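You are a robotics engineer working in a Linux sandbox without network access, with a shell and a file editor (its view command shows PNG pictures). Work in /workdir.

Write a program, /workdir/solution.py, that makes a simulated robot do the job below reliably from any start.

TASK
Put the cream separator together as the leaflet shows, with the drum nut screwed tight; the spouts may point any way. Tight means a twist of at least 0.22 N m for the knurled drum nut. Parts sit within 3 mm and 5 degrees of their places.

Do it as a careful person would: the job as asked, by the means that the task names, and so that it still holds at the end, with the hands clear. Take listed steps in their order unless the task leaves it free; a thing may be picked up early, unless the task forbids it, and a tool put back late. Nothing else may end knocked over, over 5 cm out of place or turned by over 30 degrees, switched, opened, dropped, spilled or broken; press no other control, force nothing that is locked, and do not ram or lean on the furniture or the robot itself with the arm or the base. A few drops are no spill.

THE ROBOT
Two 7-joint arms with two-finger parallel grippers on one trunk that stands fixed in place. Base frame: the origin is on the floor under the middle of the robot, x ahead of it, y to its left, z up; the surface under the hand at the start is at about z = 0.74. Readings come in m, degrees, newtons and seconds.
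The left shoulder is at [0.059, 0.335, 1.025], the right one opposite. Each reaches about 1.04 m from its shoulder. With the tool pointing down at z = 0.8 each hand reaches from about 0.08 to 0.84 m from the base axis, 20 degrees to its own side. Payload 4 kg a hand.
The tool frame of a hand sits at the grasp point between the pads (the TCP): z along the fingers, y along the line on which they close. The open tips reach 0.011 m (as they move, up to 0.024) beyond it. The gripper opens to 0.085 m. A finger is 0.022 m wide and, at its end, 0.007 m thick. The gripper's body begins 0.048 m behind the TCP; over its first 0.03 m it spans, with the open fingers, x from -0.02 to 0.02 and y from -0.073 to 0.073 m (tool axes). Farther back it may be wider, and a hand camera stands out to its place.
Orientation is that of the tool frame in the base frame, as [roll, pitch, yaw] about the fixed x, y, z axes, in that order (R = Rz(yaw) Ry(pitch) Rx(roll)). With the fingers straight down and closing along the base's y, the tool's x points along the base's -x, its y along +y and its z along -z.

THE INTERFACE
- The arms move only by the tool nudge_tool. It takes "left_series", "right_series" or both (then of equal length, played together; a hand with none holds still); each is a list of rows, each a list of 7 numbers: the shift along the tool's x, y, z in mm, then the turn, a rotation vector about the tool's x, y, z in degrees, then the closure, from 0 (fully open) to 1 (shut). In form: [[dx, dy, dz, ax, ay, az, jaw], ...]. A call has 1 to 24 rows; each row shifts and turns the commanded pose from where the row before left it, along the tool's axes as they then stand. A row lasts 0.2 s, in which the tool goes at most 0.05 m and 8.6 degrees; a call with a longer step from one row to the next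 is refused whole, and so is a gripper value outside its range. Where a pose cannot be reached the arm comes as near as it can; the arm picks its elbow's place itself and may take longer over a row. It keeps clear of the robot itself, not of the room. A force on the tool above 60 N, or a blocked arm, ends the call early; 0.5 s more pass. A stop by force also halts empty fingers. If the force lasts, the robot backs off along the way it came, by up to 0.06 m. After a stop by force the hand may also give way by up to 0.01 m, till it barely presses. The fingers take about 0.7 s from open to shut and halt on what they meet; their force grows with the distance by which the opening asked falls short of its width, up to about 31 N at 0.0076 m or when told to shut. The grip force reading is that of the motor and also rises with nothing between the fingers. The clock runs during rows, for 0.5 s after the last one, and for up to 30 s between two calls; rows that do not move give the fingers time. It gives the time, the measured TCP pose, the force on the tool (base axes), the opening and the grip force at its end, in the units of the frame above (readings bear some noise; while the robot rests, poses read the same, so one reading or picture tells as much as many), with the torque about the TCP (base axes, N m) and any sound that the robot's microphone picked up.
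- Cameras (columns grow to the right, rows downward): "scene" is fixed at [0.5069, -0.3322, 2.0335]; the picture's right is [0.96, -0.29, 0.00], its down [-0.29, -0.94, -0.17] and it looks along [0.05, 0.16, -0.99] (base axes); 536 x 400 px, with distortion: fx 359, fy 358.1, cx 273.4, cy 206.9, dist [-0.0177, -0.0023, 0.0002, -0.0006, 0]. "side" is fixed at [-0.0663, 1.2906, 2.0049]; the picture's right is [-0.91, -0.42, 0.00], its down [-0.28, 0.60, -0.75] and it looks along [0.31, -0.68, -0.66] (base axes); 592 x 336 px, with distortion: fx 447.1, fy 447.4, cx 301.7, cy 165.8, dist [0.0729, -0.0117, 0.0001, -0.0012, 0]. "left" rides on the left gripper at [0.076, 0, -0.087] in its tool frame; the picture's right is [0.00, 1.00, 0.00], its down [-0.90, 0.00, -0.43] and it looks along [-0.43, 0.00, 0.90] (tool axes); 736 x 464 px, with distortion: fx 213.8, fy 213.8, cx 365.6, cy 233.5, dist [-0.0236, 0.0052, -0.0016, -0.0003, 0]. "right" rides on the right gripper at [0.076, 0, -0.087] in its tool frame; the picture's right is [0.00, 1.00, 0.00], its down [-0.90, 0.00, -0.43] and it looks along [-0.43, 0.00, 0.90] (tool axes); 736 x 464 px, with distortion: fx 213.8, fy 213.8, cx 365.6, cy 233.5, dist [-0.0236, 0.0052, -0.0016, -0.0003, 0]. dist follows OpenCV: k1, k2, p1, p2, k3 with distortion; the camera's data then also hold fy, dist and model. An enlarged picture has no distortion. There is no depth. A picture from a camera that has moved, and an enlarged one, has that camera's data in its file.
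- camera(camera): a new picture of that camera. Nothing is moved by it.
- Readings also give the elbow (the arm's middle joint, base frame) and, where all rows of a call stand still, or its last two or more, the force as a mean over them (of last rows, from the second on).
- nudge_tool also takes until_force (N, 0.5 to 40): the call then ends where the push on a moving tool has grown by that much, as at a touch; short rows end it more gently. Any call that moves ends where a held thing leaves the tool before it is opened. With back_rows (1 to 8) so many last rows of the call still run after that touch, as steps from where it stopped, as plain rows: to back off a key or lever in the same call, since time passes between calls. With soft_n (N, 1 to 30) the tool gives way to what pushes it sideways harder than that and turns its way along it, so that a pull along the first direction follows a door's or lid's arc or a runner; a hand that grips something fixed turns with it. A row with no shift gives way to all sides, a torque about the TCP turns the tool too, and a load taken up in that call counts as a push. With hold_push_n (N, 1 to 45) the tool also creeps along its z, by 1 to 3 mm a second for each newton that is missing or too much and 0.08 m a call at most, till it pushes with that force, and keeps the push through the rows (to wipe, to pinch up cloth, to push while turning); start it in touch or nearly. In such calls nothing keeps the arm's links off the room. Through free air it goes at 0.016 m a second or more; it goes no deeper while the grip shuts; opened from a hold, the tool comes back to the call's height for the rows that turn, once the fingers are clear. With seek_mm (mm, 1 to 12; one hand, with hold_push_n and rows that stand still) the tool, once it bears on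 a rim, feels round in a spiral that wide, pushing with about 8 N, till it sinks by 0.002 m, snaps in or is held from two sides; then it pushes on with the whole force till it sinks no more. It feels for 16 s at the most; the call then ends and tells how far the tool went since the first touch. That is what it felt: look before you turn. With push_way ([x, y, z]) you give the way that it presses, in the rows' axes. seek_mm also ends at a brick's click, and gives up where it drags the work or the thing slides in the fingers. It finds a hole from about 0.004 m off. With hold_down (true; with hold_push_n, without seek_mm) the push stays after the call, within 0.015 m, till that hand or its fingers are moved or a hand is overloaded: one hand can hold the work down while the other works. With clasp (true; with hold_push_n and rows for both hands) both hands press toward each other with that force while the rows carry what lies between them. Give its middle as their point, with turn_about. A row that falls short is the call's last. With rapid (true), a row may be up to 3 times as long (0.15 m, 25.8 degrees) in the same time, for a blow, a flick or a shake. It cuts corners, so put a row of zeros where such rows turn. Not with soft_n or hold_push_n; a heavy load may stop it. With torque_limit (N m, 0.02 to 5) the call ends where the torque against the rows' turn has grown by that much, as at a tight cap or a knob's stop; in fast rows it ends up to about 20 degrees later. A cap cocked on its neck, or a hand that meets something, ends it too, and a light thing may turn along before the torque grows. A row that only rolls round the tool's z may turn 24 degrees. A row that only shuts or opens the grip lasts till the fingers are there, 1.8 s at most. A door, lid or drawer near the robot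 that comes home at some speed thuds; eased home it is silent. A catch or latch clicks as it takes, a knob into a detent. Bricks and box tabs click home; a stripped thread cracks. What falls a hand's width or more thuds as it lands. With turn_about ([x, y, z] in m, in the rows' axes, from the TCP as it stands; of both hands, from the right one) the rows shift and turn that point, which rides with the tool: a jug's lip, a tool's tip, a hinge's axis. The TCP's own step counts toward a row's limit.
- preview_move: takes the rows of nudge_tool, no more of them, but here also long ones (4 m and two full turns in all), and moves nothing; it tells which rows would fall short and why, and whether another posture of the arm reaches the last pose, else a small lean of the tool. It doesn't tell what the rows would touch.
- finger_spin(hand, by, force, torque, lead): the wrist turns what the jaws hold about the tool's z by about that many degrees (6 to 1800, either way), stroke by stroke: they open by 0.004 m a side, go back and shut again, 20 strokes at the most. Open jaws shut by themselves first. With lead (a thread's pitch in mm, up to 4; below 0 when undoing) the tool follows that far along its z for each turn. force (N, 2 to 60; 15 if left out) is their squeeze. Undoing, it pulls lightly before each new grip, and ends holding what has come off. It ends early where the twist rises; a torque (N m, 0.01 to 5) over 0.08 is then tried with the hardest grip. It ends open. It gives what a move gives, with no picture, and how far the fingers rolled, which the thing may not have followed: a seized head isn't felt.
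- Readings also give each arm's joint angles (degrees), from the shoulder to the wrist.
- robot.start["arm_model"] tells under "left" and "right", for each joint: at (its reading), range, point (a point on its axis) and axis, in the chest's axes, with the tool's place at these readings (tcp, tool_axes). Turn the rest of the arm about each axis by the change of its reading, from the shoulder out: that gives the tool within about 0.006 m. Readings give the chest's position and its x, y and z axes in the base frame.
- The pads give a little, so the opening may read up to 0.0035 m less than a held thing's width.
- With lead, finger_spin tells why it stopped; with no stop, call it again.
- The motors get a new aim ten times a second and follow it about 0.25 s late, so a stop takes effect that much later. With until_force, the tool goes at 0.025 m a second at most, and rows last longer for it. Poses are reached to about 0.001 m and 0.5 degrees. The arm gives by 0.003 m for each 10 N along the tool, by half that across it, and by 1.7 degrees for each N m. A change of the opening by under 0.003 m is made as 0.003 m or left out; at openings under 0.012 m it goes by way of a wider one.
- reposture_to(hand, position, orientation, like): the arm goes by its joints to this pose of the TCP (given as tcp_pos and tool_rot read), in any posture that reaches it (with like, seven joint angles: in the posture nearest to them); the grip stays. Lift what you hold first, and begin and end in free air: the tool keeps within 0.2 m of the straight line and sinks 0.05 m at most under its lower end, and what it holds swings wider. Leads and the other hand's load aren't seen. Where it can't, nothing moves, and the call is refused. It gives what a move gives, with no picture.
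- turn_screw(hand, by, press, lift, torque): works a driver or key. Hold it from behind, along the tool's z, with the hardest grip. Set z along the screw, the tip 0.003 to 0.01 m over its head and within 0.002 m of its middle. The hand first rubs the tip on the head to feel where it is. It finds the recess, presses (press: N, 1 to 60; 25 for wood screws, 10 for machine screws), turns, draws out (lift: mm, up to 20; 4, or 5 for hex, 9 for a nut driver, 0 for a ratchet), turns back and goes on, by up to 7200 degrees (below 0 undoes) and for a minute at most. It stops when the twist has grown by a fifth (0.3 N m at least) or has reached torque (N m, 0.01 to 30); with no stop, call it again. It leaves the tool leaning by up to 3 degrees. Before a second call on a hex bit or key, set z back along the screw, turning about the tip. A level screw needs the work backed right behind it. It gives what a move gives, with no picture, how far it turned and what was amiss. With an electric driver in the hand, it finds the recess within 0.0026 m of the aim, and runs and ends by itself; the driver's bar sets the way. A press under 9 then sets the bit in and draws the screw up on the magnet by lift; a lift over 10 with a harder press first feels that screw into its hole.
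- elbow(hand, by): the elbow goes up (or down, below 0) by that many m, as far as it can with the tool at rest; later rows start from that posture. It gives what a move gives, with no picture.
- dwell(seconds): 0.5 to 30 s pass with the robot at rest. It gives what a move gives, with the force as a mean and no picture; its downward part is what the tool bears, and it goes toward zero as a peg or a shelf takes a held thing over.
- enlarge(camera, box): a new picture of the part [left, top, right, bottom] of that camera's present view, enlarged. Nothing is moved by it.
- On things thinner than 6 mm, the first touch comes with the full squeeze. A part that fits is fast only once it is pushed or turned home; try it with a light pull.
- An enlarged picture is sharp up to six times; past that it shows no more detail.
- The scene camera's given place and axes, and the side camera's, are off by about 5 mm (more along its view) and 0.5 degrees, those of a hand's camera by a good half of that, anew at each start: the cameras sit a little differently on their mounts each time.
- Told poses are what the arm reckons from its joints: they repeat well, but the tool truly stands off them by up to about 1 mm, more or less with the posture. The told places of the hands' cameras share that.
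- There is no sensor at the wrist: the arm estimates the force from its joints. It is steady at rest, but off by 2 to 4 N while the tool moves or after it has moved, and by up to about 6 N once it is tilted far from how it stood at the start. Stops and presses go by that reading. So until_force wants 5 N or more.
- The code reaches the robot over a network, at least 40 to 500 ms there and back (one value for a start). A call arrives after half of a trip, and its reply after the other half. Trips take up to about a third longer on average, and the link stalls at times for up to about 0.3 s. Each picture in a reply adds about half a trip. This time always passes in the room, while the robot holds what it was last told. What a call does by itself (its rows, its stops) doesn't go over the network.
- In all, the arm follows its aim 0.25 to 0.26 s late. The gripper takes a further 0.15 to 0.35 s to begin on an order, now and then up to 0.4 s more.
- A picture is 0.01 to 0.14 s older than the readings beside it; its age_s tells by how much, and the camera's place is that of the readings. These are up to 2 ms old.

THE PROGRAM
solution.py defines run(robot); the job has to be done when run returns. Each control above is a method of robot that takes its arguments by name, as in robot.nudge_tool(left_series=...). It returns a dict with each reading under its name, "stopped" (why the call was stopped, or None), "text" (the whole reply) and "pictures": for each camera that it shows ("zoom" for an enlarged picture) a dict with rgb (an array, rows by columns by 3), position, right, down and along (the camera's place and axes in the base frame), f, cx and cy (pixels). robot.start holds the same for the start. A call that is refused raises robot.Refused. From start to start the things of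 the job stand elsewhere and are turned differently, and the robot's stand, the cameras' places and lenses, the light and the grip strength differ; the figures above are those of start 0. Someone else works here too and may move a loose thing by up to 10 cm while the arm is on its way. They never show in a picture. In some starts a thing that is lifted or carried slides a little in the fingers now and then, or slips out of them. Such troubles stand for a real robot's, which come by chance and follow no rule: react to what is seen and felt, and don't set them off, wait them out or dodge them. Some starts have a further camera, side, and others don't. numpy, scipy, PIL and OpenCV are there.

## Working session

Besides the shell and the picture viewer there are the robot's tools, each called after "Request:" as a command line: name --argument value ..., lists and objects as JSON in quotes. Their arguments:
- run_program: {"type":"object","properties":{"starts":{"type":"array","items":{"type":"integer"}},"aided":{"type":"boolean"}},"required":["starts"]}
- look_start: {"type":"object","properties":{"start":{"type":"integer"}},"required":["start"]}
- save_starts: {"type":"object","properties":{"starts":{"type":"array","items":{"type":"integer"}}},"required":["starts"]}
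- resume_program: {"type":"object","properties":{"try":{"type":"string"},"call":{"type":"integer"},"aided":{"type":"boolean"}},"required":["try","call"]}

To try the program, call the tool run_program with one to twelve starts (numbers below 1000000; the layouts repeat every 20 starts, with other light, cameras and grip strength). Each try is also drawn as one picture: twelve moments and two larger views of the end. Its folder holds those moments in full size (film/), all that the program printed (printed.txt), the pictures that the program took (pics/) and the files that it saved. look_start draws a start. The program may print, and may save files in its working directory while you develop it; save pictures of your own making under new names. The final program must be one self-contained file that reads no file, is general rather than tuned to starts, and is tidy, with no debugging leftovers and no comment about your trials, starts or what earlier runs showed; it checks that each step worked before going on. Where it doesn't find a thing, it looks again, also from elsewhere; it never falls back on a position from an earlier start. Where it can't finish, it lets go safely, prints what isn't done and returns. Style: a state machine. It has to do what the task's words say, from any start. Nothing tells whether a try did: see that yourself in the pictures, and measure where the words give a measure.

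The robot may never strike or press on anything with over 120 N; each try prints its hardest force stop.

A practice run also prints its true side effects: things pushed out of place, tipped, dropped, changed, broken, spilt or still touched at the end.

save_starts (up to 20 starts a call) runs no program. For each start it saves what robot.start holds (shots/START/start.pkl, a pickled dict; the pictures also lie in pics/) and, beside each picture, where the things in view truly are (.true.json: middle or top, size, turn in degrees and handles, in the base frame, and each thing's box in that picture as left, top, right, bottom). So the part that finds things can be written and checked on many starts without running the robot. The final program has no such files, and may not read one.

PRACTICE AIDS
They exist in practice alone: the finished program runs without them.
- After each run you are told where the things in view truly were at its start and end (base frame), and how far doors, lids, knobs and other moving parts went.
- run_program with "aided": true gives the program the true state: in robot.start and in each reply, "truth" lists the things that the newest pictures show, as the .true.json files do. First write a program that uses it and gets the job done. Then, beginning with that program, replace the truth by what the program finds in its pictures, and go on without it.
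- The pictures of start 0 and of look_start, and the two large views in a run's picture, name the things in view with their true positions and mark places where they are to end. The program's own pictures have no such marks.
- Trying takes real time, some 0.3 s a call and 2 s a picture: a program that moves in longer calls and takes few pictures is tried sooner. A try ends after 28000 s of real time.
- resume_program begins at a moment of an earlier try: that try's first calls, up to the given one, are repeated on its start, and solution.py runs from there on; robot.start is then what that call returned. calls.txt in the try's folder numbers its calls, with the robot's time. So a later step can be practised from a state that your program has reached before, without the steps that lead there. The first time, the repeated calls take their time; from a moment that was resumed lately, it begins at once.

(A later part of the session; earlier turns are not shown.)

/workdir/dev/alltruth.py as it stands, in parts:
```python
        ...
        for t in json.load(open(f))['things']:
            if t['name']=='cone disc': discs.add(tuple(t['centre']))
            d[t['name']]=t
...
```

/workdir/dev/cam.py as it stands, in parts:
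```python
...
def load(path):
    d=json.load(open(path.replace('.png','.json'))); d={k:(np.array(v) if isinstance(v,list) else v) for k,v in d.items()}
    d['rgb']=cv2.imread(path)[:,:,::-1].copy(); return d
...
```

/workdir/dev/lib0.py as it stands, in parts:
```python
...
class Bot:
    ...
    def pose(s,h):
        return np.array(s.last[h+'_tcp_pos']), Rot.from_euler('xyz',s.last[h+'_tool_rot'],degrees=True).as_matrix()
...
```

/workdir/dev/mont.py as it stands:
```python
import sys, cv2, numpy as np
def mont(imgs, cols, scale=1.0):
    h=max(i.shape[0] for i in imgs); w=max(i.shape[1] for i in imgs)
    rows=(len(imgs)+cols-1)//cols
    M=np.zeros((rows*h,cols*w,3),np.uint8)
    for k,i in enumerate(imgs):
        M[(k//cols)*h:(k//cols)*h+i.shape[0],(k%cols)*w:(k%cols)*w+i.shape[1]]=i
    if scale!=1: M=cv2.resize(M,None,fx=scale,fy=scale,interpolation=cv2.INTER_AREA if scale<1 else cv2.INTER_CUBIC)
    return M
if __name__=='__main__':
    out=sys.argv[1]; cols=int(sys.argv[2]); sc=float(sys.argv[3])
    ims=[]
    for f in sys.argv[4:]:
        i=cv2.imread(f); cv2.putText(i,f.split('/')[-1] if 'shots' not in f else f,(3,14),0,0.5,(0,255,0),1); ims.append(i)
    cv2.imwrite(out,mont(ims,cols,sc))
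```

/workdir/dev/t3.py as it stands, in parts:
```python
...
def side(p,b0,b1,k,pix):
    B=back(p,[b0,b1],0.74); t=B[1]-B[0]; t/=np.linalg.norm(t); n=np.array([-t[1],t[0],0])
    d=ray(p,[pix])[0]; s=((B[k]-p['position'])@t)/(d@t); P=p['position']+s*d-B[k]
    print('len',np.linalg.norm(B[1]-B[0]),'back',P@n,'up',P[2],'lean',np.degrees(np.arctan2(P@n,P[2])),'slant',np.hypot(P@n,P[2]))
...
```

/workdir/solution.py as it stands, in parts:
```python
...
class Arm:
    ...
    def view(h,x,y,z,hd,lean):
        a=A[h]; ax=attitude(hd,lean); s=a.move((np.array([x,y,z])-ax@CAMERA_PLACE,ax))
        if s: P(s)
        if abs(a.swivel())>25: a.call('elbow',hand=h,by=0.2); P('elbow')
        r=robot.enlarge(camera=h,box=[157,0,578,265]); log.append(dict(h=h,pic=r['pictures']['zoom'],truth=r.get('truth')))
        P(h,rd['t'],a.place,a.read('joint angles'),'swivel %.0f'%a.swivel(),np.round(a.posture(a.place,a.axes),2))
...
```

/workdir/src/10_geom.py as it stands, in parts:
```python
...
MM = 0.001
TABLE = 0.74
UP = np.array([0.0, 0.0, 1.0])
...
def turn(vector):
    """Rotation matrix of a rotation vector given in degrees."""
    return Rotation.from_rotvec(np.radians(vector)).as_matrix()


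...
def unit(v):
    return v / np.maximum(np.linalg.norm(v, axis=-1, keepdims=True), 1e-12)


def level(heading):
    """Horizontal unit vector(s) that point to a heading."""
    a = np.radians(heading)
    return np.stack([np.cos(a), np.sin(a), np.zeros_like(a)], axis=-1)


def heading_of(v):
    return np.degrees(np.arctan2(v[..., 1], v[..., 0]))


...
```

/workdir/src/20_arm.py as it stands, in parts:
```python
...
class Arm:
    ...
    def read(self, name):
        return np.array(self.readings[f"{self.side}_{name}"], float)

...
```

View /workdir/dev/m1.png

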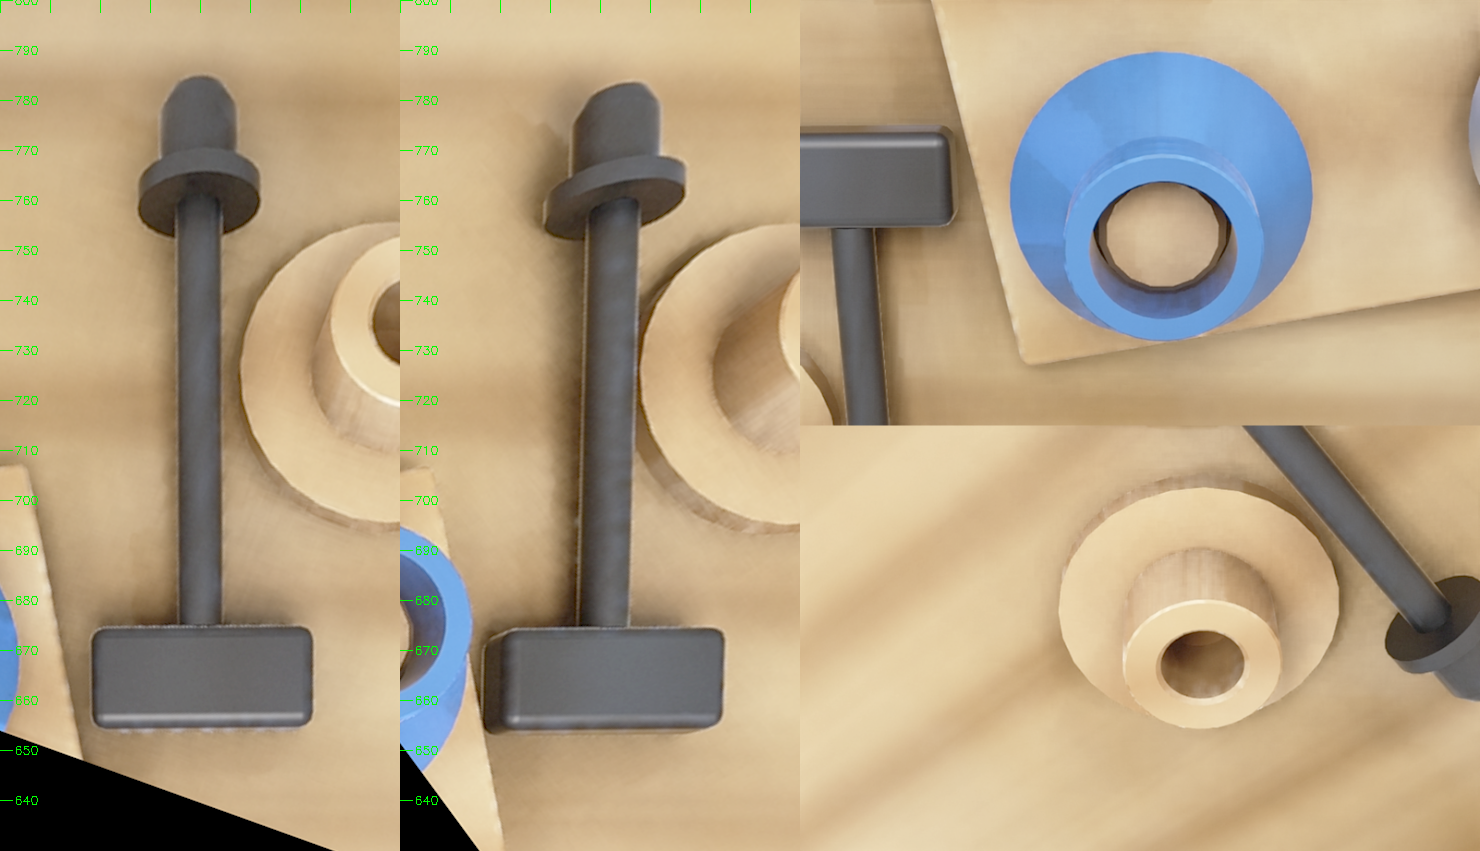

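```bash
cd /workdir && git init -q 2>/dev/null; cat > src/15_shapes.py <<'E'
# ---------------------------------------------------------------- the parts' shapes

def box_points(low, high, spacing):
    """Points on the faces of a box."""
    counts = np.ceil(np.subtract(high, low) / spacing).astype(int) + 1
    index = np.indices(counts).reshape(3, -1).T
    index = index[((index == 0) | (index == counts - 1)).any(axis=1)]
    return low + index / np.maximum(counts - 1, 1) * np.subtract(high, low)


def ring(radius, height, count):
    around = level((np.arange(count) + 0.5) * 360.0 / count)
    return radius * around + height * UP, np.cross(UP, around)


class Shape:
    """A body that is round about its z axis, but for some boxes. All arguments are in mm.

    outline: (radius, height) corners of its section; circles: its sharp round edges;
    flanks: smooth sides whose silhouettes show; lines: its sharp straight edges;
    paint: (radius, height, colour) of a face that shows from above.
    """
    CELL = 0.5 * MM

    def __init__(self, name, outline=(), circles=(), flanks=(), lines=(), boxes=(), paint=None):
        self.name, self.paint = name, paint
        self.outline = np.reshape(outline, (-1, 2)) * MM
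        self.circles = np.reshape(circles, (-1, 2)) * MM
        self.flanks = np.reshape(flanks, (-1, 2, 2)) * MM
        self.lines = np.reshape(lines, (-1, 2, 3)) * MM
        self.boxes = np.reshape(boxes, (-1, 2, 3)) * MM
        self.radius, self.height = self.outline.max(axis=0, initial=0.0)
        self.section = np.zeros((int(self.height / self.CELL) + 3,
                                 int(self.radius / self.CELL) + 3), np.uint8)
        if len(outline):
            cv2.fillPoly(self.section, [np.int32(np.round(self.outline / self.CELL)) + [0, 1]], 1)
            self.section = cv2.erode(self.section, np.ones((3, 3), np.uint8))
        self.cloud = self.surface(1.8 * MM)
        self.probe = self.surface(7 * MM)
        self.size = np.linalg.norm(self.probe, axis=1).max()

    def surface(self, spacing):
        points = [box_points(low, high, spacing) for low, high in self.boxes]
        for a, b in zip(self.outline, np.roll(self.outline, -1, axis=0)):
            for r, z in np.linspace(a, b, int(np.linalg.norm(b - a) / spacing) + 1, endpoint=False):
                points.append(ring(r, z, int(2 * np.pi * r / spacing) + 1)[0])
        return np.vstack(points)

    def holds(self, points):
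        """Which points lie inside the body."""
        rows, columns = self.section.shape
        row = np.clip(points[..., 2] / self.CELL + 1.5, 0, rows - 1).astype(int)
        radius = np.hypot(points[..., 0], points[..., 1])
        inside = self.section[row, np.minimum(radius / self.CELL + 0.5, columns - 1).astype(int)] > 0
        for low, high in self.boxes:
            inside |= ((points > low + self.CELL) & (points < high - self.CELL)).all(axis=-1)
        return inside

    def edges(self, camera):
        """Points on the edges that a camera may see, and the edges' directions there."""
        pieces = [ring(r, z, int(np.clip(1.5 * r / MM + 12, 20, 80))) for r, z in self.circles]
        lines = list(self.lines)
        for (r0, z0), (r1, z1) in self.flanks:
            cosine = (r0 + (r1 - r0) * (camera[2] - z0) / (z1 - z0)) / (np.hypot(*camera[:2]) + MM)
            if abs(cosine) < 0.9:
                apart = np.degrees(np.arccos(cosine)) * np.array([-1, 1])
                for out in level(heading_of(camera) + apart):
                    lines.append((r0 * out + z0 * UP, r1 * out + z1 * UP))
        for a, b in lines:
            count = int(np.linalg.norm(b - a) / (3 * MM)) + 2
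            pieces.append((np.linspace(a, b, count), np.tile(unit(b - a), (count, 1))))
        return np.vstack([p for p, _ in pieces]), np.vstack([d for _, d in pieces])


def spout(name, inside, circles, nozzle, paint):
    outline = [(58.5, 0), (58.5, 6), (64, 6), (64, 32), (61, 32), (60, 31), *inside]
    return Shape(name, outline, [(64, 32), (60, 31), *circles],
                 boxes=[((63, -13, 4), (64 + nozzle, 13, 24))], paint=paint)


MOTOR = Shape("motor base",
              [(0, 0), (86, 0), (86, 14), (66, 80), (66, 112), (62, 112), (60, 110), (60, 86),
               (20, 86), (20, 90), (6, 90), (6, 98), (0, 98)],
              [(66, 112), (60, 110), (20, 90)], paint=(40, 86, "red"))
DRUM_BASE = Shape("drum base", [(0, 0), (40, 0), (40, 12), (8, 12), (8, 90), (6, 93), (0, 93)],
                  [(40, 12), (6, 93)], [((8, 20), (8, 76))], paint=(26, 12, "grey"))
DISTRIBUTOR = Shape("distributor",
                    [(8.5, 0), (28, 0), (28, 1), (16, 16), (12, 16), (12, 55), (10.3, 57), (8.5, 57)],
                    [(28, 1), (16, 16), (8.5, 57)], [((12, 20), (12, 52))], paint=(22, 8, "brass"))
DISC = Shape("cone disc", [(12.6, 0), (29, 0), (29, 0.8), (16.7, 16), (12.6, 16)],
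             [(29, 0.8), (16.7, 16), (12.6, 16)], paint=(14.7, 16, "grey"))
PARTING_CONE = Shape("parting cone",
                     [(12.6, 0), (29, 0), (29, 0.8), (17.2, 15.5), (17.2, 27), (12.6, 27)],
                     [(29, 0.8), (17, 26.7), (12.6, 27)], paint=(15, 27, "blue"))
HOOD = Shape("drum hood",
             [(8.6, 0), (37.5, 0), (37.5, 38), (20.5, 58), (21.6, 59), (21.6, 68), (8.6, 68)],
             [(21.6, 67.5), (8.6, 68)], [((37.5, 4), (37.5, 34))], paint=(15, 68, "grey"))
NUT = Shape("drum nut", [(8.4, 0), (17, 0), (17, 16), (8.4, 16)],
            [(16.7, 16), (8.4, 16)], paint=(12.5, 16, "brass"))
SKIM_SPOUT = spout("skim spout", [(60, 9), (44, 9), (44, 28.4), (40.8, 28.4), (40.8, 0)],
                   [(44, 28.4), (40.8, 28.4)], 61, (62.3, 32, "grey"))
CREAM_SPOUT = spout("cream spout", [(60, 10), (48.5, 10), (31, 28.6), (27.7, 28.4), (45, 0)],
                    [(27.7, 28.4)], 46, (40, 20, "yellow"))
CHAMBER = Shape("float chamber",
                [(4.8, 0), (58.5, 0), (58.5, 6), (64, 6), (64, 68), (61, 68), (60, 67), (60, 35.4),
                 (30.7, 35.4), (30.7, 40), (27, 39), (27, 35.4), (4.8, 35.4)],
                [(64, 68), (60, 67), (30.7, 40), (4.8, 35.4)], paint=(16, 35.4, "grey"))
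FLOAT = Shape("float", [(0, 0), (26, 0), (26, 18), (24, 20), (0, 20)],
              [(26, 18), (26, 0)], paint=(14, 20, "orange"))
BOWL = Shape("bowl",
             [(7.5, 0), (58.5, 0), (58.5, 6), (64, 6), (64, 15), (100, 62), (100, 102), (96, 102),
              (96, 62), (58, 12), (12, 12), (12, 25), (7.5, 25)],
             [(100, 102), (96, 102), (7.5, 25)], paint=(98, 102, "grey"))
TAP = Shape("tap",
            [(0, 0), (5, 0), (7.2, 5), (7.2, 18), (12, 18), (12, 22), (4.2, 22), (4.2, 106), (0, 106)],
            [(12, 18), (12, 22), (5, 0)], [((4.2, 28), (4.2, 102)), ((7.2, 6), (7.2, 16))],
            [line for x in (-5.5, 5.5) for line in (
                ((x, -19, 106.3), (x, 19, 106.3)), ((x, -19, 125.7), (x, 19, 125.7)),
                ((x, -21.7, 109), (x, -21.7, 123)), ((x, 21.7, 109), (x, 21.7, 123)))],
            [((-6, -22, 106), (6, 22, 126))])
STAND = Shape("stand", [(0, 0), (30, 0), (30, 6), (15.5, 6), (15.5, 26), (8.5, 26), (8.5, 6), (0, 6)],
              [(30, 6), (15.5, 26), (8.5, 26)], paint=(23, 6, "wood"))
PEG = Shape("rack", [(0, 0), (62, 0), (62, 10), (11.4, 10), (11.4, 41), (0, 41)])
LEAFLET = Shape("leaflet", boxes=[((-4, -214, 0), (2, 214, 330))])
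PEG_SHELF = 23 * MM


class Thing:
    """A shape at a place; `axes` turns the shape's own axes into the base frame."""

    def __init__(self, shape, place, axes=None):
        self.shape, self.place = shape, np.array(place, float)
        self.axes = np.eye(3) if axes is None else axes

    def to_base(self, points):
        return self.place + points @ self.axes.T

    def to_own(self, points):
        return (points - self.place) @ self.axes

    def carried(self, place, axes):
        """The thing in the base frame, if it is given in a frame that stands at this pose."""
        return Thing(self.shape, place + axes @ self.place, axes @ self.axes)

    def seen_from(self, place, axes):
        return Thing(self.shape, (self.place - place) @ axes, axes.T @ self.axes)

    @property
    def tilt(self):
        return float(np.degrees(np.arccos(np.clip(self.axes[2, 2], -1, 1))))


E
cat > src/30_vision.py <<'E'
# ---------------------------------------------------------------- seeing

def sample(image, pixels):
    pixels = np.float32(pixels)
    flat = pixels.reshape(-1, pixels.shape[-2], 2)
    return cv2.remap(image, flat, None, cv2.INTER_LINEAR).reshape(*pixels.shape[:-1], -1)


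def edge_field(rgb):
    """Strength of the edges in a picture, and their directions as doubled angles."""
    smooth = cv2.GaussianBlur(np.float32(rgb), (0, 0), 0.9)
    dx, dy = cv2.Sobel(smooth, -1, 1, 0, scale=1 / 8), cv2.Sobel(smooth, -1, 0, 1, scale=1 / 8)
    xx, yy, xy = (dx * dx).sum(-1), (dy * dy).sum(-1), (dx * dy).sum(-1)
    power = xx + yy
    floor = 3 * np.median(power[power > 0][::7]) + 6
    scale = cv2.dilate(power, np.ones((3, 3), np.uint8)) + floor
    return np.sqrt(power), np.dstack([xx - yy, 2 * xy]) / scale[..., None]


class View:
    """An enlarged picture from a hand camera, whose mount is off by the arm's `mount`."""

    def __init__(self, picture, arm, blind=None):
        self.rgb, self.arm = picture["rgb"], arm
        self.told_place = np.array(picture["position"], float)
        self.told_axes = np.array([picture[name] for name in ("right", "down", "along")], float)
        self.focal, self.centre = picture["f"], np.array([picture["cx"], picture["cy"]])
        self.strength, self.field = edge_field(self.rgb)
        self.open = np.zeros(self.rgb.shape[:2], np.uint8)
        self.open[3:-3, 3:-3] = 1
        for corners in blind or ():
            pixels = np.int32(np.clip(self.project(corners), -9000, 9000))
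            cv2.fillConvexPoly(self.open, cv2.convexHull(pixels), 0)

    def camera(self, mount=None):
        mount = self.arm.mount if mount is None else mount
        return self.told_place + mount[:3] @ self.told_axes, turn(mount[3:]).T @ self.told_axes

    def project(self, points, mount=None):
        place, axes = self.camera(mount)
        seen = (points - place) @ axes.T
        return self.centre + self.focal * seen[..., :2] / np.maximum(seen[..., 2:], 0.01)

    def shows(self, points, things=()):
        """Which points are in the picture with none of the things before them."""
        shown = sample(self.open, self.project(points))[:, 0] > 0
        rays = unit(self.camera()[0] - points)
        for thing in things:
            ahead = ((thing.place - points) * rays).sum(-1)
            apart = np.linalg.norm(points + ahead[:, None] * rays - thing.place, axis=-1)
            near = np.flatnonzero(shown & (apart < thing.shape.size))
            steps = np.arange(0, 2 * thing.shape.size, 1.5 * MM)
            steps = np.maximum(ahead[near] - thing.shape.size, 1.5 * MM)[:, None] + steps
            path = thing.to_own(points[near])[:, None] + steps[..., None] * (rays[near] @ thing.axes)[:, None]
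            shown[near[thing.shape.holds(path).any(axis=1)]] = False
        return shown

    def edges(self, things, others):
        """Visible edge points of things, and second points a little farther along the edges."""
        starts, ends = [], []
        for thing in things:
            points, directions = thing.shape.edges(thing.to_own(self.camera()[0]))
            starts.append(thing.to_base(points))
            ends.append(thing.to_base(points + 0.2 * MM * directions))
        starts, ends = np.vstack(starts), np.vstack(ends)
        shown = self.shows(starts, [*things, *others])
        return starts[shown], ends[shown]

    def normals(self, starts, ends):
        along = unit(self.project(ends) - self.project(starts))
        return np.stack([along[..., 1], -along[..., 0]], axis=-1)

    def trace(self, points, normals):
        """The picture's edges next to the points: how far along the normals, and how clear."""
        steps = np.arange(-3.0, 3.1, 0.5)
        pixels = self.project(points)[:, None] + steps[:, None] * normals[:, None]
        strength = sample(self.strength, pixels)[..., 0]
        clear = (sample(self.field, pixels) * doubled(normals)[:, None]).sum(-1)
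        before, here, after = strength[:, :-2], strength[:, 1:-1], strength[:, 2:]
        peaks = np.where((here >= before) & (here > after), clear[:, 1:-1], 0.0)
        best = np.arange(len(points)), (peaks * np.exp(-steps[1:-1] ** 2 / 8)).argmax(axis=1)
        bend = np.minimum(before[best] - 2 * here[best] + after[best], -1e-6)
        between = np.clip(0.25 * (before[best] - after[best]) / bend, -0.5, 0.5)
        return steps[1:-1][best[1]] + between, np.maximum(peaks[best], 0.0)

    def colour(self, points):
        return np.median(sample(self.rgb, self.project(points)), axis=0)


def doubled(normals):
    x, y = normals[..., 0], normals[..., 1]
    return np.stack([x * x - y * y, 2 * x * y], axis=-1)


def displaced(points, moves, pivot, frame):
    """Points after each of the moves: a shift and a turn about the pivot, in the frame's axes."""
    rotations = turn(moves[:, 3:] @ frame.T)
    return pivot + (moves[:, :3] @ frame.T)[:, None] + (points - pivot) @ rotations.transpose(0, 2, 1)


def spread(x=0.0, y=0.0, z=0.0, about_x=0.0, about_y=0.0, about_z=0.0):
    """How far a pose may be off, in mm and degrees."""
    return np.array([x * MM, y * MM, z * MM, about_x, about_y, about_z])


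class Sighting:
    """Things laid onto the edges in a view by one common move.

    `things` are the moved ones; `support` is the share of their visible edges that the picture
    confirms, and `count` the number of the confirmed edge points.
    """

    def __init__(self, view, things, others, doubt, pivot=None, frame=np.eye(3)):
        self.view, self.things, self.others = view, list(things), others
        self.pivot = things[0].place if pivot is None else pivot
        self.doubt, self.frame = doubt, frame
        self.support, self.count, self.total = 0.0, 0, np.zeros(6)
        if self.search():
            self.settle()

    @property
    def thing(self):
        return self.things[0]

    def shift(self, move):
        rotation, self.total = turn(self.frame @ move[3:]), self.total + move
        pivot = self.pivot + self.frame @ move[:3]
        self.things = [Thing(t.shape, pivot + rotation @ (t.place - self.pivot), rotation @ t.axes)
                       for t in self.things]
        self.pivot = pivot

    def search(self):
        """Finds the pose roughly: the best of many random moves breed finer ones."""
        starts, ends = self.view.edges(self.things, self.others)
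        if len(starts) < 8:
            return False
        keep = slice(None, None, len(starts) // 150 + 1)
        starts, normals = starts[keep], self.view.normals(starts, ends)[keep]
        probes = self.view.project(displaced(starts, np.diag(self.doubt), self.pivot, self.frame))
        probes = ((probes - self.view.project(starts)) * normals).sum(-1)
        pixels = np.sqrt((probes ** 2).sum(axis=0).mean())
        random, best, scale = np.random.default_rng(0), np.zeros((1, 6)), 1.2
        while True:
            moves = np.repeat(best, 720 // len(best), axis=0)
            moves = np.vstack([best, moves + random.normal(size=moves.shape) * self.doubt * scale])
            blur = np.clip(0.22 * pixels * scale, 0.6, 6.0)
            field = sample(cv2.GaussianBlur(self.view.field, (0, 0), blur),
                           self.view.project(displaced(starts, moves, self.pivot, self.frame)))
            score = (field * doubled(normals)).sum(-1).mean(-1)
            score *= 1 - 0.01 * ((moves / (self.doubt + 1e-9)) ** 2).sum(-1)
            best = moves[np.argsort(-score)[:24]]
            if pixels * scale < 0.8:
                self.shift(best[0])
                return True
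            scale *= 0.55

    def settle(self):
        """Finds the pose finely, by least squares on the nearest edges."""
        starts, ends = self.view.edges(self.things, self.others)
        if len(starts) < 8:
            return
        for width in (3.0, 2.0, 1.5, 1.5, 1.5):
            normals = self.view.normals(starts, ends)
            gaps, clear = self.view.trace(starts, normals)
            pixels = self.view.project(starts)
            probes = displaced(starts, np.diag(self.doubt) * 0.01, self.pivot, self.frame)
            slopes = 100 * ((self.view.project(probes) - pixels) * normals).sum(-1)
            weights = clear * np.maximum(1 - (gaps / width) ** 2, 0) ** 2
            step = np.linalg.solve((slopes * weights) @ slopes.T + np.eye(6),
                                   slopes @ (weights * gaps) - self.total / (self.doubt + 1e-9))
            move = step * self.doubt
            starts, ends = (displaced(p, move[None], self.pivot, self.frame)[0] for p in (starts, ends))
            self.shift(move)
        found = (clear > 0.4) & (abs(gaps) < 1.3)
        self.support, self.count = float(found.mean()), int(found.sum())
        self.points, self.normals = starts[found] - self.thing.place, normals[found]
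        self.targets = ((pixels * normals).sum(-1) + gaps)[found]


E
cat > src/35_find.py <<'E'
class Plan:
    """A view redrawn as a map of the plane at a height; rows run along x and columns along y."""
    CELL = 1.5 * MM

    def __init__(self, view, height=TABLE):
        self.view, self.height, self.eye = view, height, view.camera()[0]
        place, axes = view.camera()
        corners = np.array([[0, 0], [1, 0], [0, 1], [1, 1]]) * view.rgb.shape[1::-1]
        rays = unit(np.c_[(corners - view.centre) / view.focal, np.ones(4)] @ axes)
        ends = place[:2] + rays[:, :2] * (place[2] - height) / np.maximum(-rays[:, 2:], 0.3)
        self.corner = np.maximum(ends.min(axis=0), FIELD[0] - 0.1)
        size = np.maximum((np.minimum(ends.max(axis=0), FIELD[1] + 0.1) - self.corner) / self.CELL, 9)
        pixels = view.project(self.point(np.indices(size.astype(int)).transpose(1, 2, 0)))
        self.rgb = cv2.remap(view.rgb, np.float32(pixels), None, cv2.INTER_LINEAR,
                             borderMode=cv2.BORDER_REPLICATE)
        self.open = sample(view.open, pixels)[..., 0]
        self.field = edge_field(self.rgb)[1] * self.open[..., None]

    def point(self, cells):
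        flat = self.corner + cells * self.CELL
        return np.concatenate([flat, np.full_like(flat[..., :1], self.height)], axis=-1)

    def peaks(self, score, least, apart):
        size = int(apart / self.CELL) | 1
        top = (score >= cv2.dilate(score, np.ones((size, size), np.uint8))) & (score > least)
        cells = np.argwhere(top)
        return cells[np.argsort(-score[top])]

    def round_things(self, shape, rise, most):
        """Likely places of a shape that stands `rise` over the plane."""
        score = np.zeros(self.open.shape, np.float32)
        nadir = (self.eye[:2] - self.corner) / self.CELL
        for radius, height in shape.circles:
            scale = 1 / (1 - (rise + height) / (self.eye[2] - self.height))
            cells = radius * scale / self.CELL
            row, column = np.indices((2 * int(cells + 3) + 1,) * 2) - int(cells + 3)
            band = np.exp(-(np.hypot(row, column) - cells) ** 2 / 1.5)
            kernel = doubled(unit(np.dstack([column, row]))) * (band / band.sum())[..., None]
            match = sum(cv2.filter2D(self.field[..., k], -1, kernel[..., k],
                                     borderType=cv2.BORDER_CONSTANT) for k in range(2))
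            warp = np.c_[np.eye(2) * scale, nadir[::-1] * (1 - scale)]
            score += cv2.warpAffine(cv2.dilate(match, np.ones((3, 3), np.uint8)), warp,
                                    match.shape[::-1], flags=cv2.INTER_LINEAR | cv2.WARP_INVERSE_MAP)
        score = cv2.GaussianBlur(score / len(shape.circles), (0, 0), 1.0)
        return [self.point(cell) + rise * UP for cell in self.peaks(score, 0.17, 0.03)[:most]]

    def stencil(self, image, inside, outside, headings):
        """Place and heading at which an image is highest inside a pattern and lowest outside."""
        half = int(abs(np.vstack([inside, outside])).max() * 1.45 / self.CELL) + 2
        best = (-np.inf, None, None)
        for heading in headings:
            kernel = np.zeros((2 * half + 1,) * 2, np.float32)
            for points, weight in ((inside, 1.0), (outside, -1.0)):
                cells = np.round(points @ turn(heading * UP)[:2, :2].T / self.CELL).astype(int) + half
                np.add.at(kernel, tuple(cells.T), weight / len(points))
            score = cv2.filter2D(np.float32(np.where(self.open, image, 0.5)), -1, kernel)
            cell = np.unravel_index(score.argmax(), score.shape)
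            if score[cell] > best[0]:
                best = (float(score[cell]), self.point(np.array(cell)), float(heading))
        return best


def patch(x0, x1, y0, y1):
    """Points all over a rectangle that is given in mm."""
    return np.mgrid[x0:x1 + 0.1:1.5, y0:y1 + 0.1:1.5].reshape(2, -1).T * MM


FIELD = np.array([[0.15, -0.85], [1.15, 0.65]])
E
cat > dev/env.py <<'E'
import sys,pickle,glob,time,os
sys.path.insert(0,'/workdir/dev')
from mont import mont
for f in sorted(glob.glob('/workdir/src/[0-8]*.py')): exec(compile(open(f).read(),f,'exec'))
np.set_printoptions(precision=4,suppress=True,linewidth=200)
class FakeArm:
    def __init__(s,side,mount=None): s.side=side; s.mount=np.zeros(6) if mount is None else mount
def paint(view,things,others=(),im=None,col=(0,255,0),sc=1):
    if im is None: im=cv2.resize(view.rgb[:,:,::-1],None,fx=sc,fy=sc,interpolation=cv2.INTER_CUBIC).copy()
    things=[t for t in things if len(t.shape.circles)]
    if things:
        s,e=view.edges(things,others)
        if len(s):
            for u in view.project(s): cv2.circle(im,(int(((u[0]+.5)*sc-.5)*16),int(((u[1]+.5)*sc-.5)*16)),12,col,-1,cv2.LINE_AA,4)
    return im
E
cat > dev/t4.py <<'E'
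exec(open('/workdir/dev/env.py').read())
SH=[MOTOR,DRUM_BASE,DISTRIBUTOR,DISC,PARTING_CONE,HOOD,NUT,SKIM_SPOUT,CREAM_SPOUT,CHAMBER,FLOAT,BOWL,STAND]
d=sys.argv[1]; L=pickle.load(open(d+'/log.pkl','rb')); ims=[]
for i,e in enumerate(L):
    if i not in (1,4,6,7): continue
    t=time.time(); v=View(e['pic'],FakeArm(e['h'])); pl=Plan(v); t1=time.time(); out=[]
    for s in SH:
        for p in pl.round_things(s,PEG_SHELF if s in(DISC,PARTING_CONE) else 0,12 if s is DISC else 3):
            g=Sighting(v,[Thing(s,p)],[],spread(1.5,1.5,3))
            if g.support>0.45:
                c=v.colour(g.thing.to_base(ring(s.paint[0]*MM,s.paint[1]*MM,24)[0]))
                out.append((g.thing.place[0],s.name,g,c))
    print('view',i,t1-t,time.time()-t1); im=None
    for _,n,g,c in sorted(out,key=lambda o:o[0]):
        print('  %-14s'%n,g.thing.place,'%.2f %d'%(g.support,g.count),c)
    ims.append(paint(v,[o[2].thing for o in out if o[2].support>0.65]))
cv2.imwrite('dev/m1.png',mont(ims,2))
E
python3 dev/t4.py runs/007_start18
```

```text
view 1 0.06642413139343262 1.440354347229004
  cone disc      [0.3411 0.1761 0.762 ] 0.98 119 [238.5 237.5 234.5]
  drum base      [0.353  0.0217 0.7417] 0.88 112 [195.5 193.  192. ]
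  cone disc      [0.357  0.2626 0.7631] 0.93 113 [230.5 230.  226. ]
  parting cone   [0.3597 0.2624 0.7607] 0.65 79 [229.  226.5 222.5]
  cone disc      [0.3725 0.3493 0.7627] 0.95 116 [222. 218. 211.]
  parting cone   [0.375  0.3472 0.7607] 0.68 83 [218.5 214.  207.5]
  cone disc      [0.4278 0.1606 0.7629] 0.97 118 [201.5 195.  187. ]
  float          [0.4357 0.1578 0.7381] 0.52 39 [123.  109.5  87. ]
  drum nut       [0.4415 0.2465 0.7406] 0.61 37 [150. 126.  91.]
  distributor    [0.442  0.2488 0.7401] 0.57 74 [101.   81.5  63. ]
  cone disc      [0.4433 0.2471 0.7631] 0.87 106 [194.  188.5 181. ]
  stand          [0.4576 0.3376 0.7409] 0.75 87 [101.  79.  59.]
  cone disc      [0.459  0.3336 0.7634] 0.93 114 [163.5 153.5 140.5]
  distributor    [0.46   0.3313 0.7406] 0.51 65 [102.5  82.   64.5]
  parting cone   [0.5145 0.1444 0.7606] 0.88 107 [ 36.   73.  130.5]
  distributor    [0.5145 0.1427 0.7411] 0.61 77 [ 31.5  63.5 114.5]
  cone disc      [0.5146 0.1445 0.761 ] 0.65 79 [ 36.   66.  112.5]
  stand          [0.5151 0.1408 0.7393] 0.62 72 [ 30.   67.  126.5]
  drum nut       [0.5179 0.1379 0.7379] 0.64 39 [36.  48.  58.5]
  cone disc      [0.5298 0.2314 0.7637] 0.85 104 [120.  107.5  96.5]
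  cone disc      [0.5457 0.3181 0.7625] 0.72 88 [109.5  98.   86.5]
  cone disc      [0.5864 0.0104 0.7616] 0.56 68 [158.5 111.5  61.5]
  stand          [0.5895 0.0017 0.7399] 0.91 105 [157. 110.  63.]
  drum nut       [ 0.5911 -0.0037  0.7397] 0.92 56 [170.  122.5  69.5]
  float          [0.6503 0.1138 0.7388] 0.97 74 [181.  70.  20.]
view 4 0.04913473129272461 1.685941457748413
  cone disc      [0.3447 0.1767 0.7632] 0.93 111 [209. 201. 193.]
  parting cone   [0.348  0.1694 0.7618] 0.73 81 [209.5 200.5 193.5]
  drum base      [0.3554 0.0203 0.7412] 1.00 127 [209.5 202.  196.5]
  cone disc      [0.3606 0.2634 0.7631] 0.95 107 [216.5 211.  205. ]
  distributor    [ 0.3618 -0.1616  0.7398] 0.87 105 [75.5 34.5  4.5]
  parting cone   [0.3638 0.2537 0.7624] 0.74 82 [221. 212. 205.]
  cone disc      [ 0.3657 -0.1619  0.7607] 0.45 55 [118.   93.   36.5]
  float          [ 0.3681 -0.1611  0.7429] 0.71 54 [91. 59. 15.]
  cream spout    [ 0.378  -0.4424  0.7394] 0.80 170 [81. 65. 48.]
  skim spout     [ 0.3782 -0.4424  0.7394] 0.99 308 [195.5 183.5 172.5]
  drum nut       [ 0.402  -0.2648  0.7394] 1.00 61 [151. 110.  36.]
  stand          [ 0.4044 -0.2618  0.7413] 0.54 63 [111.5  76.   39. ]
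  cone disc      [0.4311 0.1612 0.7626] 0.89 109 [178.5 166.  155. ]
  cone disc      [0.4473 0.2472 0.7634] 0.95 83 [176.5 164.  152.5]
  parting cone   [0.5179 0.1453 0.7627] 0.95 106 [ 37.   67.5 117.5]
  drum hood      [ 0.5179 -0.1912  0.7382] 1.00 92 [165.  156.  150.5]
  cone disc      [0.5182 0.1478 0.7585] 0.63 77 [13. 24. 45.]
  stand          [0.5186 0.1571 0.7401] 0.65 75 [28.  53.  88.5]
  drum base      [ 0.519  -0.1933  0.7391] 0.77 102 [105.5  80.5  56. ]
  drum nut       [0.5204 0.1659 0.7396] 0.57 35 [28.5 35.5 58.5]
  float          [ 0.5213 -0.1985  0.7393] 0.56 40 [162.  154.  148.5]
  float chamber  [ 0.5465 -0.5192  0.7398] 0.96 114 [170. 162. 154.]
  float chamber  [ 0.5615 -0.3329  0.7403] 0.46 110 [74.  47.  20.5]
  skim spout     [ 0.57   -0.3547  0.74  ] 0.66 206 [180.  149.   56.5]
  cream spout    [ 0.5701 -0.3548  0.7398] 0.99 210 [124.5  87.5  17. ]
  cone disc      [ 0.5895 -0.004   0.7615] 0.55 67 [156.5 110.5  66.5]
  distributor    [ 0.5911 -0.0075  0.7427] 0.47 56 [143. 100.  56.]
  stand          [0.5925 0.001  0.7406] 0.92 107 [152.5 105.   57. ]
  drum nut       [0.5943 0.0047 0.7397] 0.95 58 [164.  119.   67.5]
  float          [0.6533 0.1148 0.7409] 0.94 72 [176.  71.  21.]
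view 6 0.04212212562561035 1.5242629051208496
  cream spout    [ 0.5526 -0.5183  0.7383] 0.60 60 [69.  62.  52.5]
  cone disc      [ 0.5527 -0.5208  0.7644] 0.56 30 [84.5 80.  74. ]
  skim spout     [ 0.5703 -0.3543  0.7422] 0.70 128 [166.  130.   44.5]
  cream spout    [ 0.5705 -0.3533  0.7397] 1.00 128 [98.5 65.   8. ]
  float          [ 0.5721 -0.3488  0.7399] 0.67 40 [39.  23.5  7.5]
  float chamber  [ 0.5728 -0.3739  0.7433] 0.53 77 [70.  46.5 19.5]
  parting cone   [ 0.8076 -0.5101  0.7631] 0.50 59 [91. 83. 75.]
  cone disc      [ 0.8125 -0.5098  0.7618] 0.46 56 [87.5 80.  73.5]
  stand          [ 0.8225 -0.5089  0.739 ] 0.49 57 [119.5 108.   99.5]
  bowl           [ 0.8226 -0.5089  0.7433] 0.98 179 [152. 141. 133.]
  drum nut       [ 0.8269 -0.5085  0.7393] 0.77 47 [124.  113.5 105. ]
view 7 0.04578709602355957 1.5419683456420898
  distributor    [ 0.3629 -0.1609  0.7401] 0.90 108 [74.  35.   4.5]
  cream spout    [ 0.3791 -0.4416  0.7393] 0.79 169 [55.5 45.5 38. ]
  skim spout     [ 0.3792 -0.4417  0.7395] 1.00 311 [182.5 172.  163. ]
  float chamber  [ 0.3906 -0.4519  0.7358] 0.53 127 [88.  60.5 36. ]
  float          [ 0.3924 -0.4424  0.7401] 0.51 38 [88.5 62.5 37. ]
  drum nut       [ 0.403 -0.264  0.74 ] 1.00 61 [183.  152.5  60. ]
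  stand          [ 0.405  -0.2697  0.7395] 0.59 68 [110.  78.  46.]
  drum hood      [ 0.5191 -0.1895  0.7396] 1.00 90 [154.5 141.  128.5]
  drum hood      [ 0.544  -0.5187  0.7422] 0.46 42 [162. 153. 143.]
  float chamber  [ 0.5477 -0.5185  0.7395] 0.93 222 [162.  153.  143.5]
  cream spout    [ 0.5482 -0.5184  0.7435] 0.71 152 [119.5 107.5  94. ]
  float          [ 0.5519 -0.5182  0.7434] 0.85 60 [162.5 153.5 145. ]
  skim spout     [ 0.571  -0.3543  0.7407] 0.69 216 [168.5 140.5  47.5]
  cream spout    [ 0.5711 -0.3541  0.7403] 0.99 210 [113.5  80.   11. ]
  float          [ 0.5741 -0.3469  0.7393] 0.49 38 [37. 21.  7.]
```

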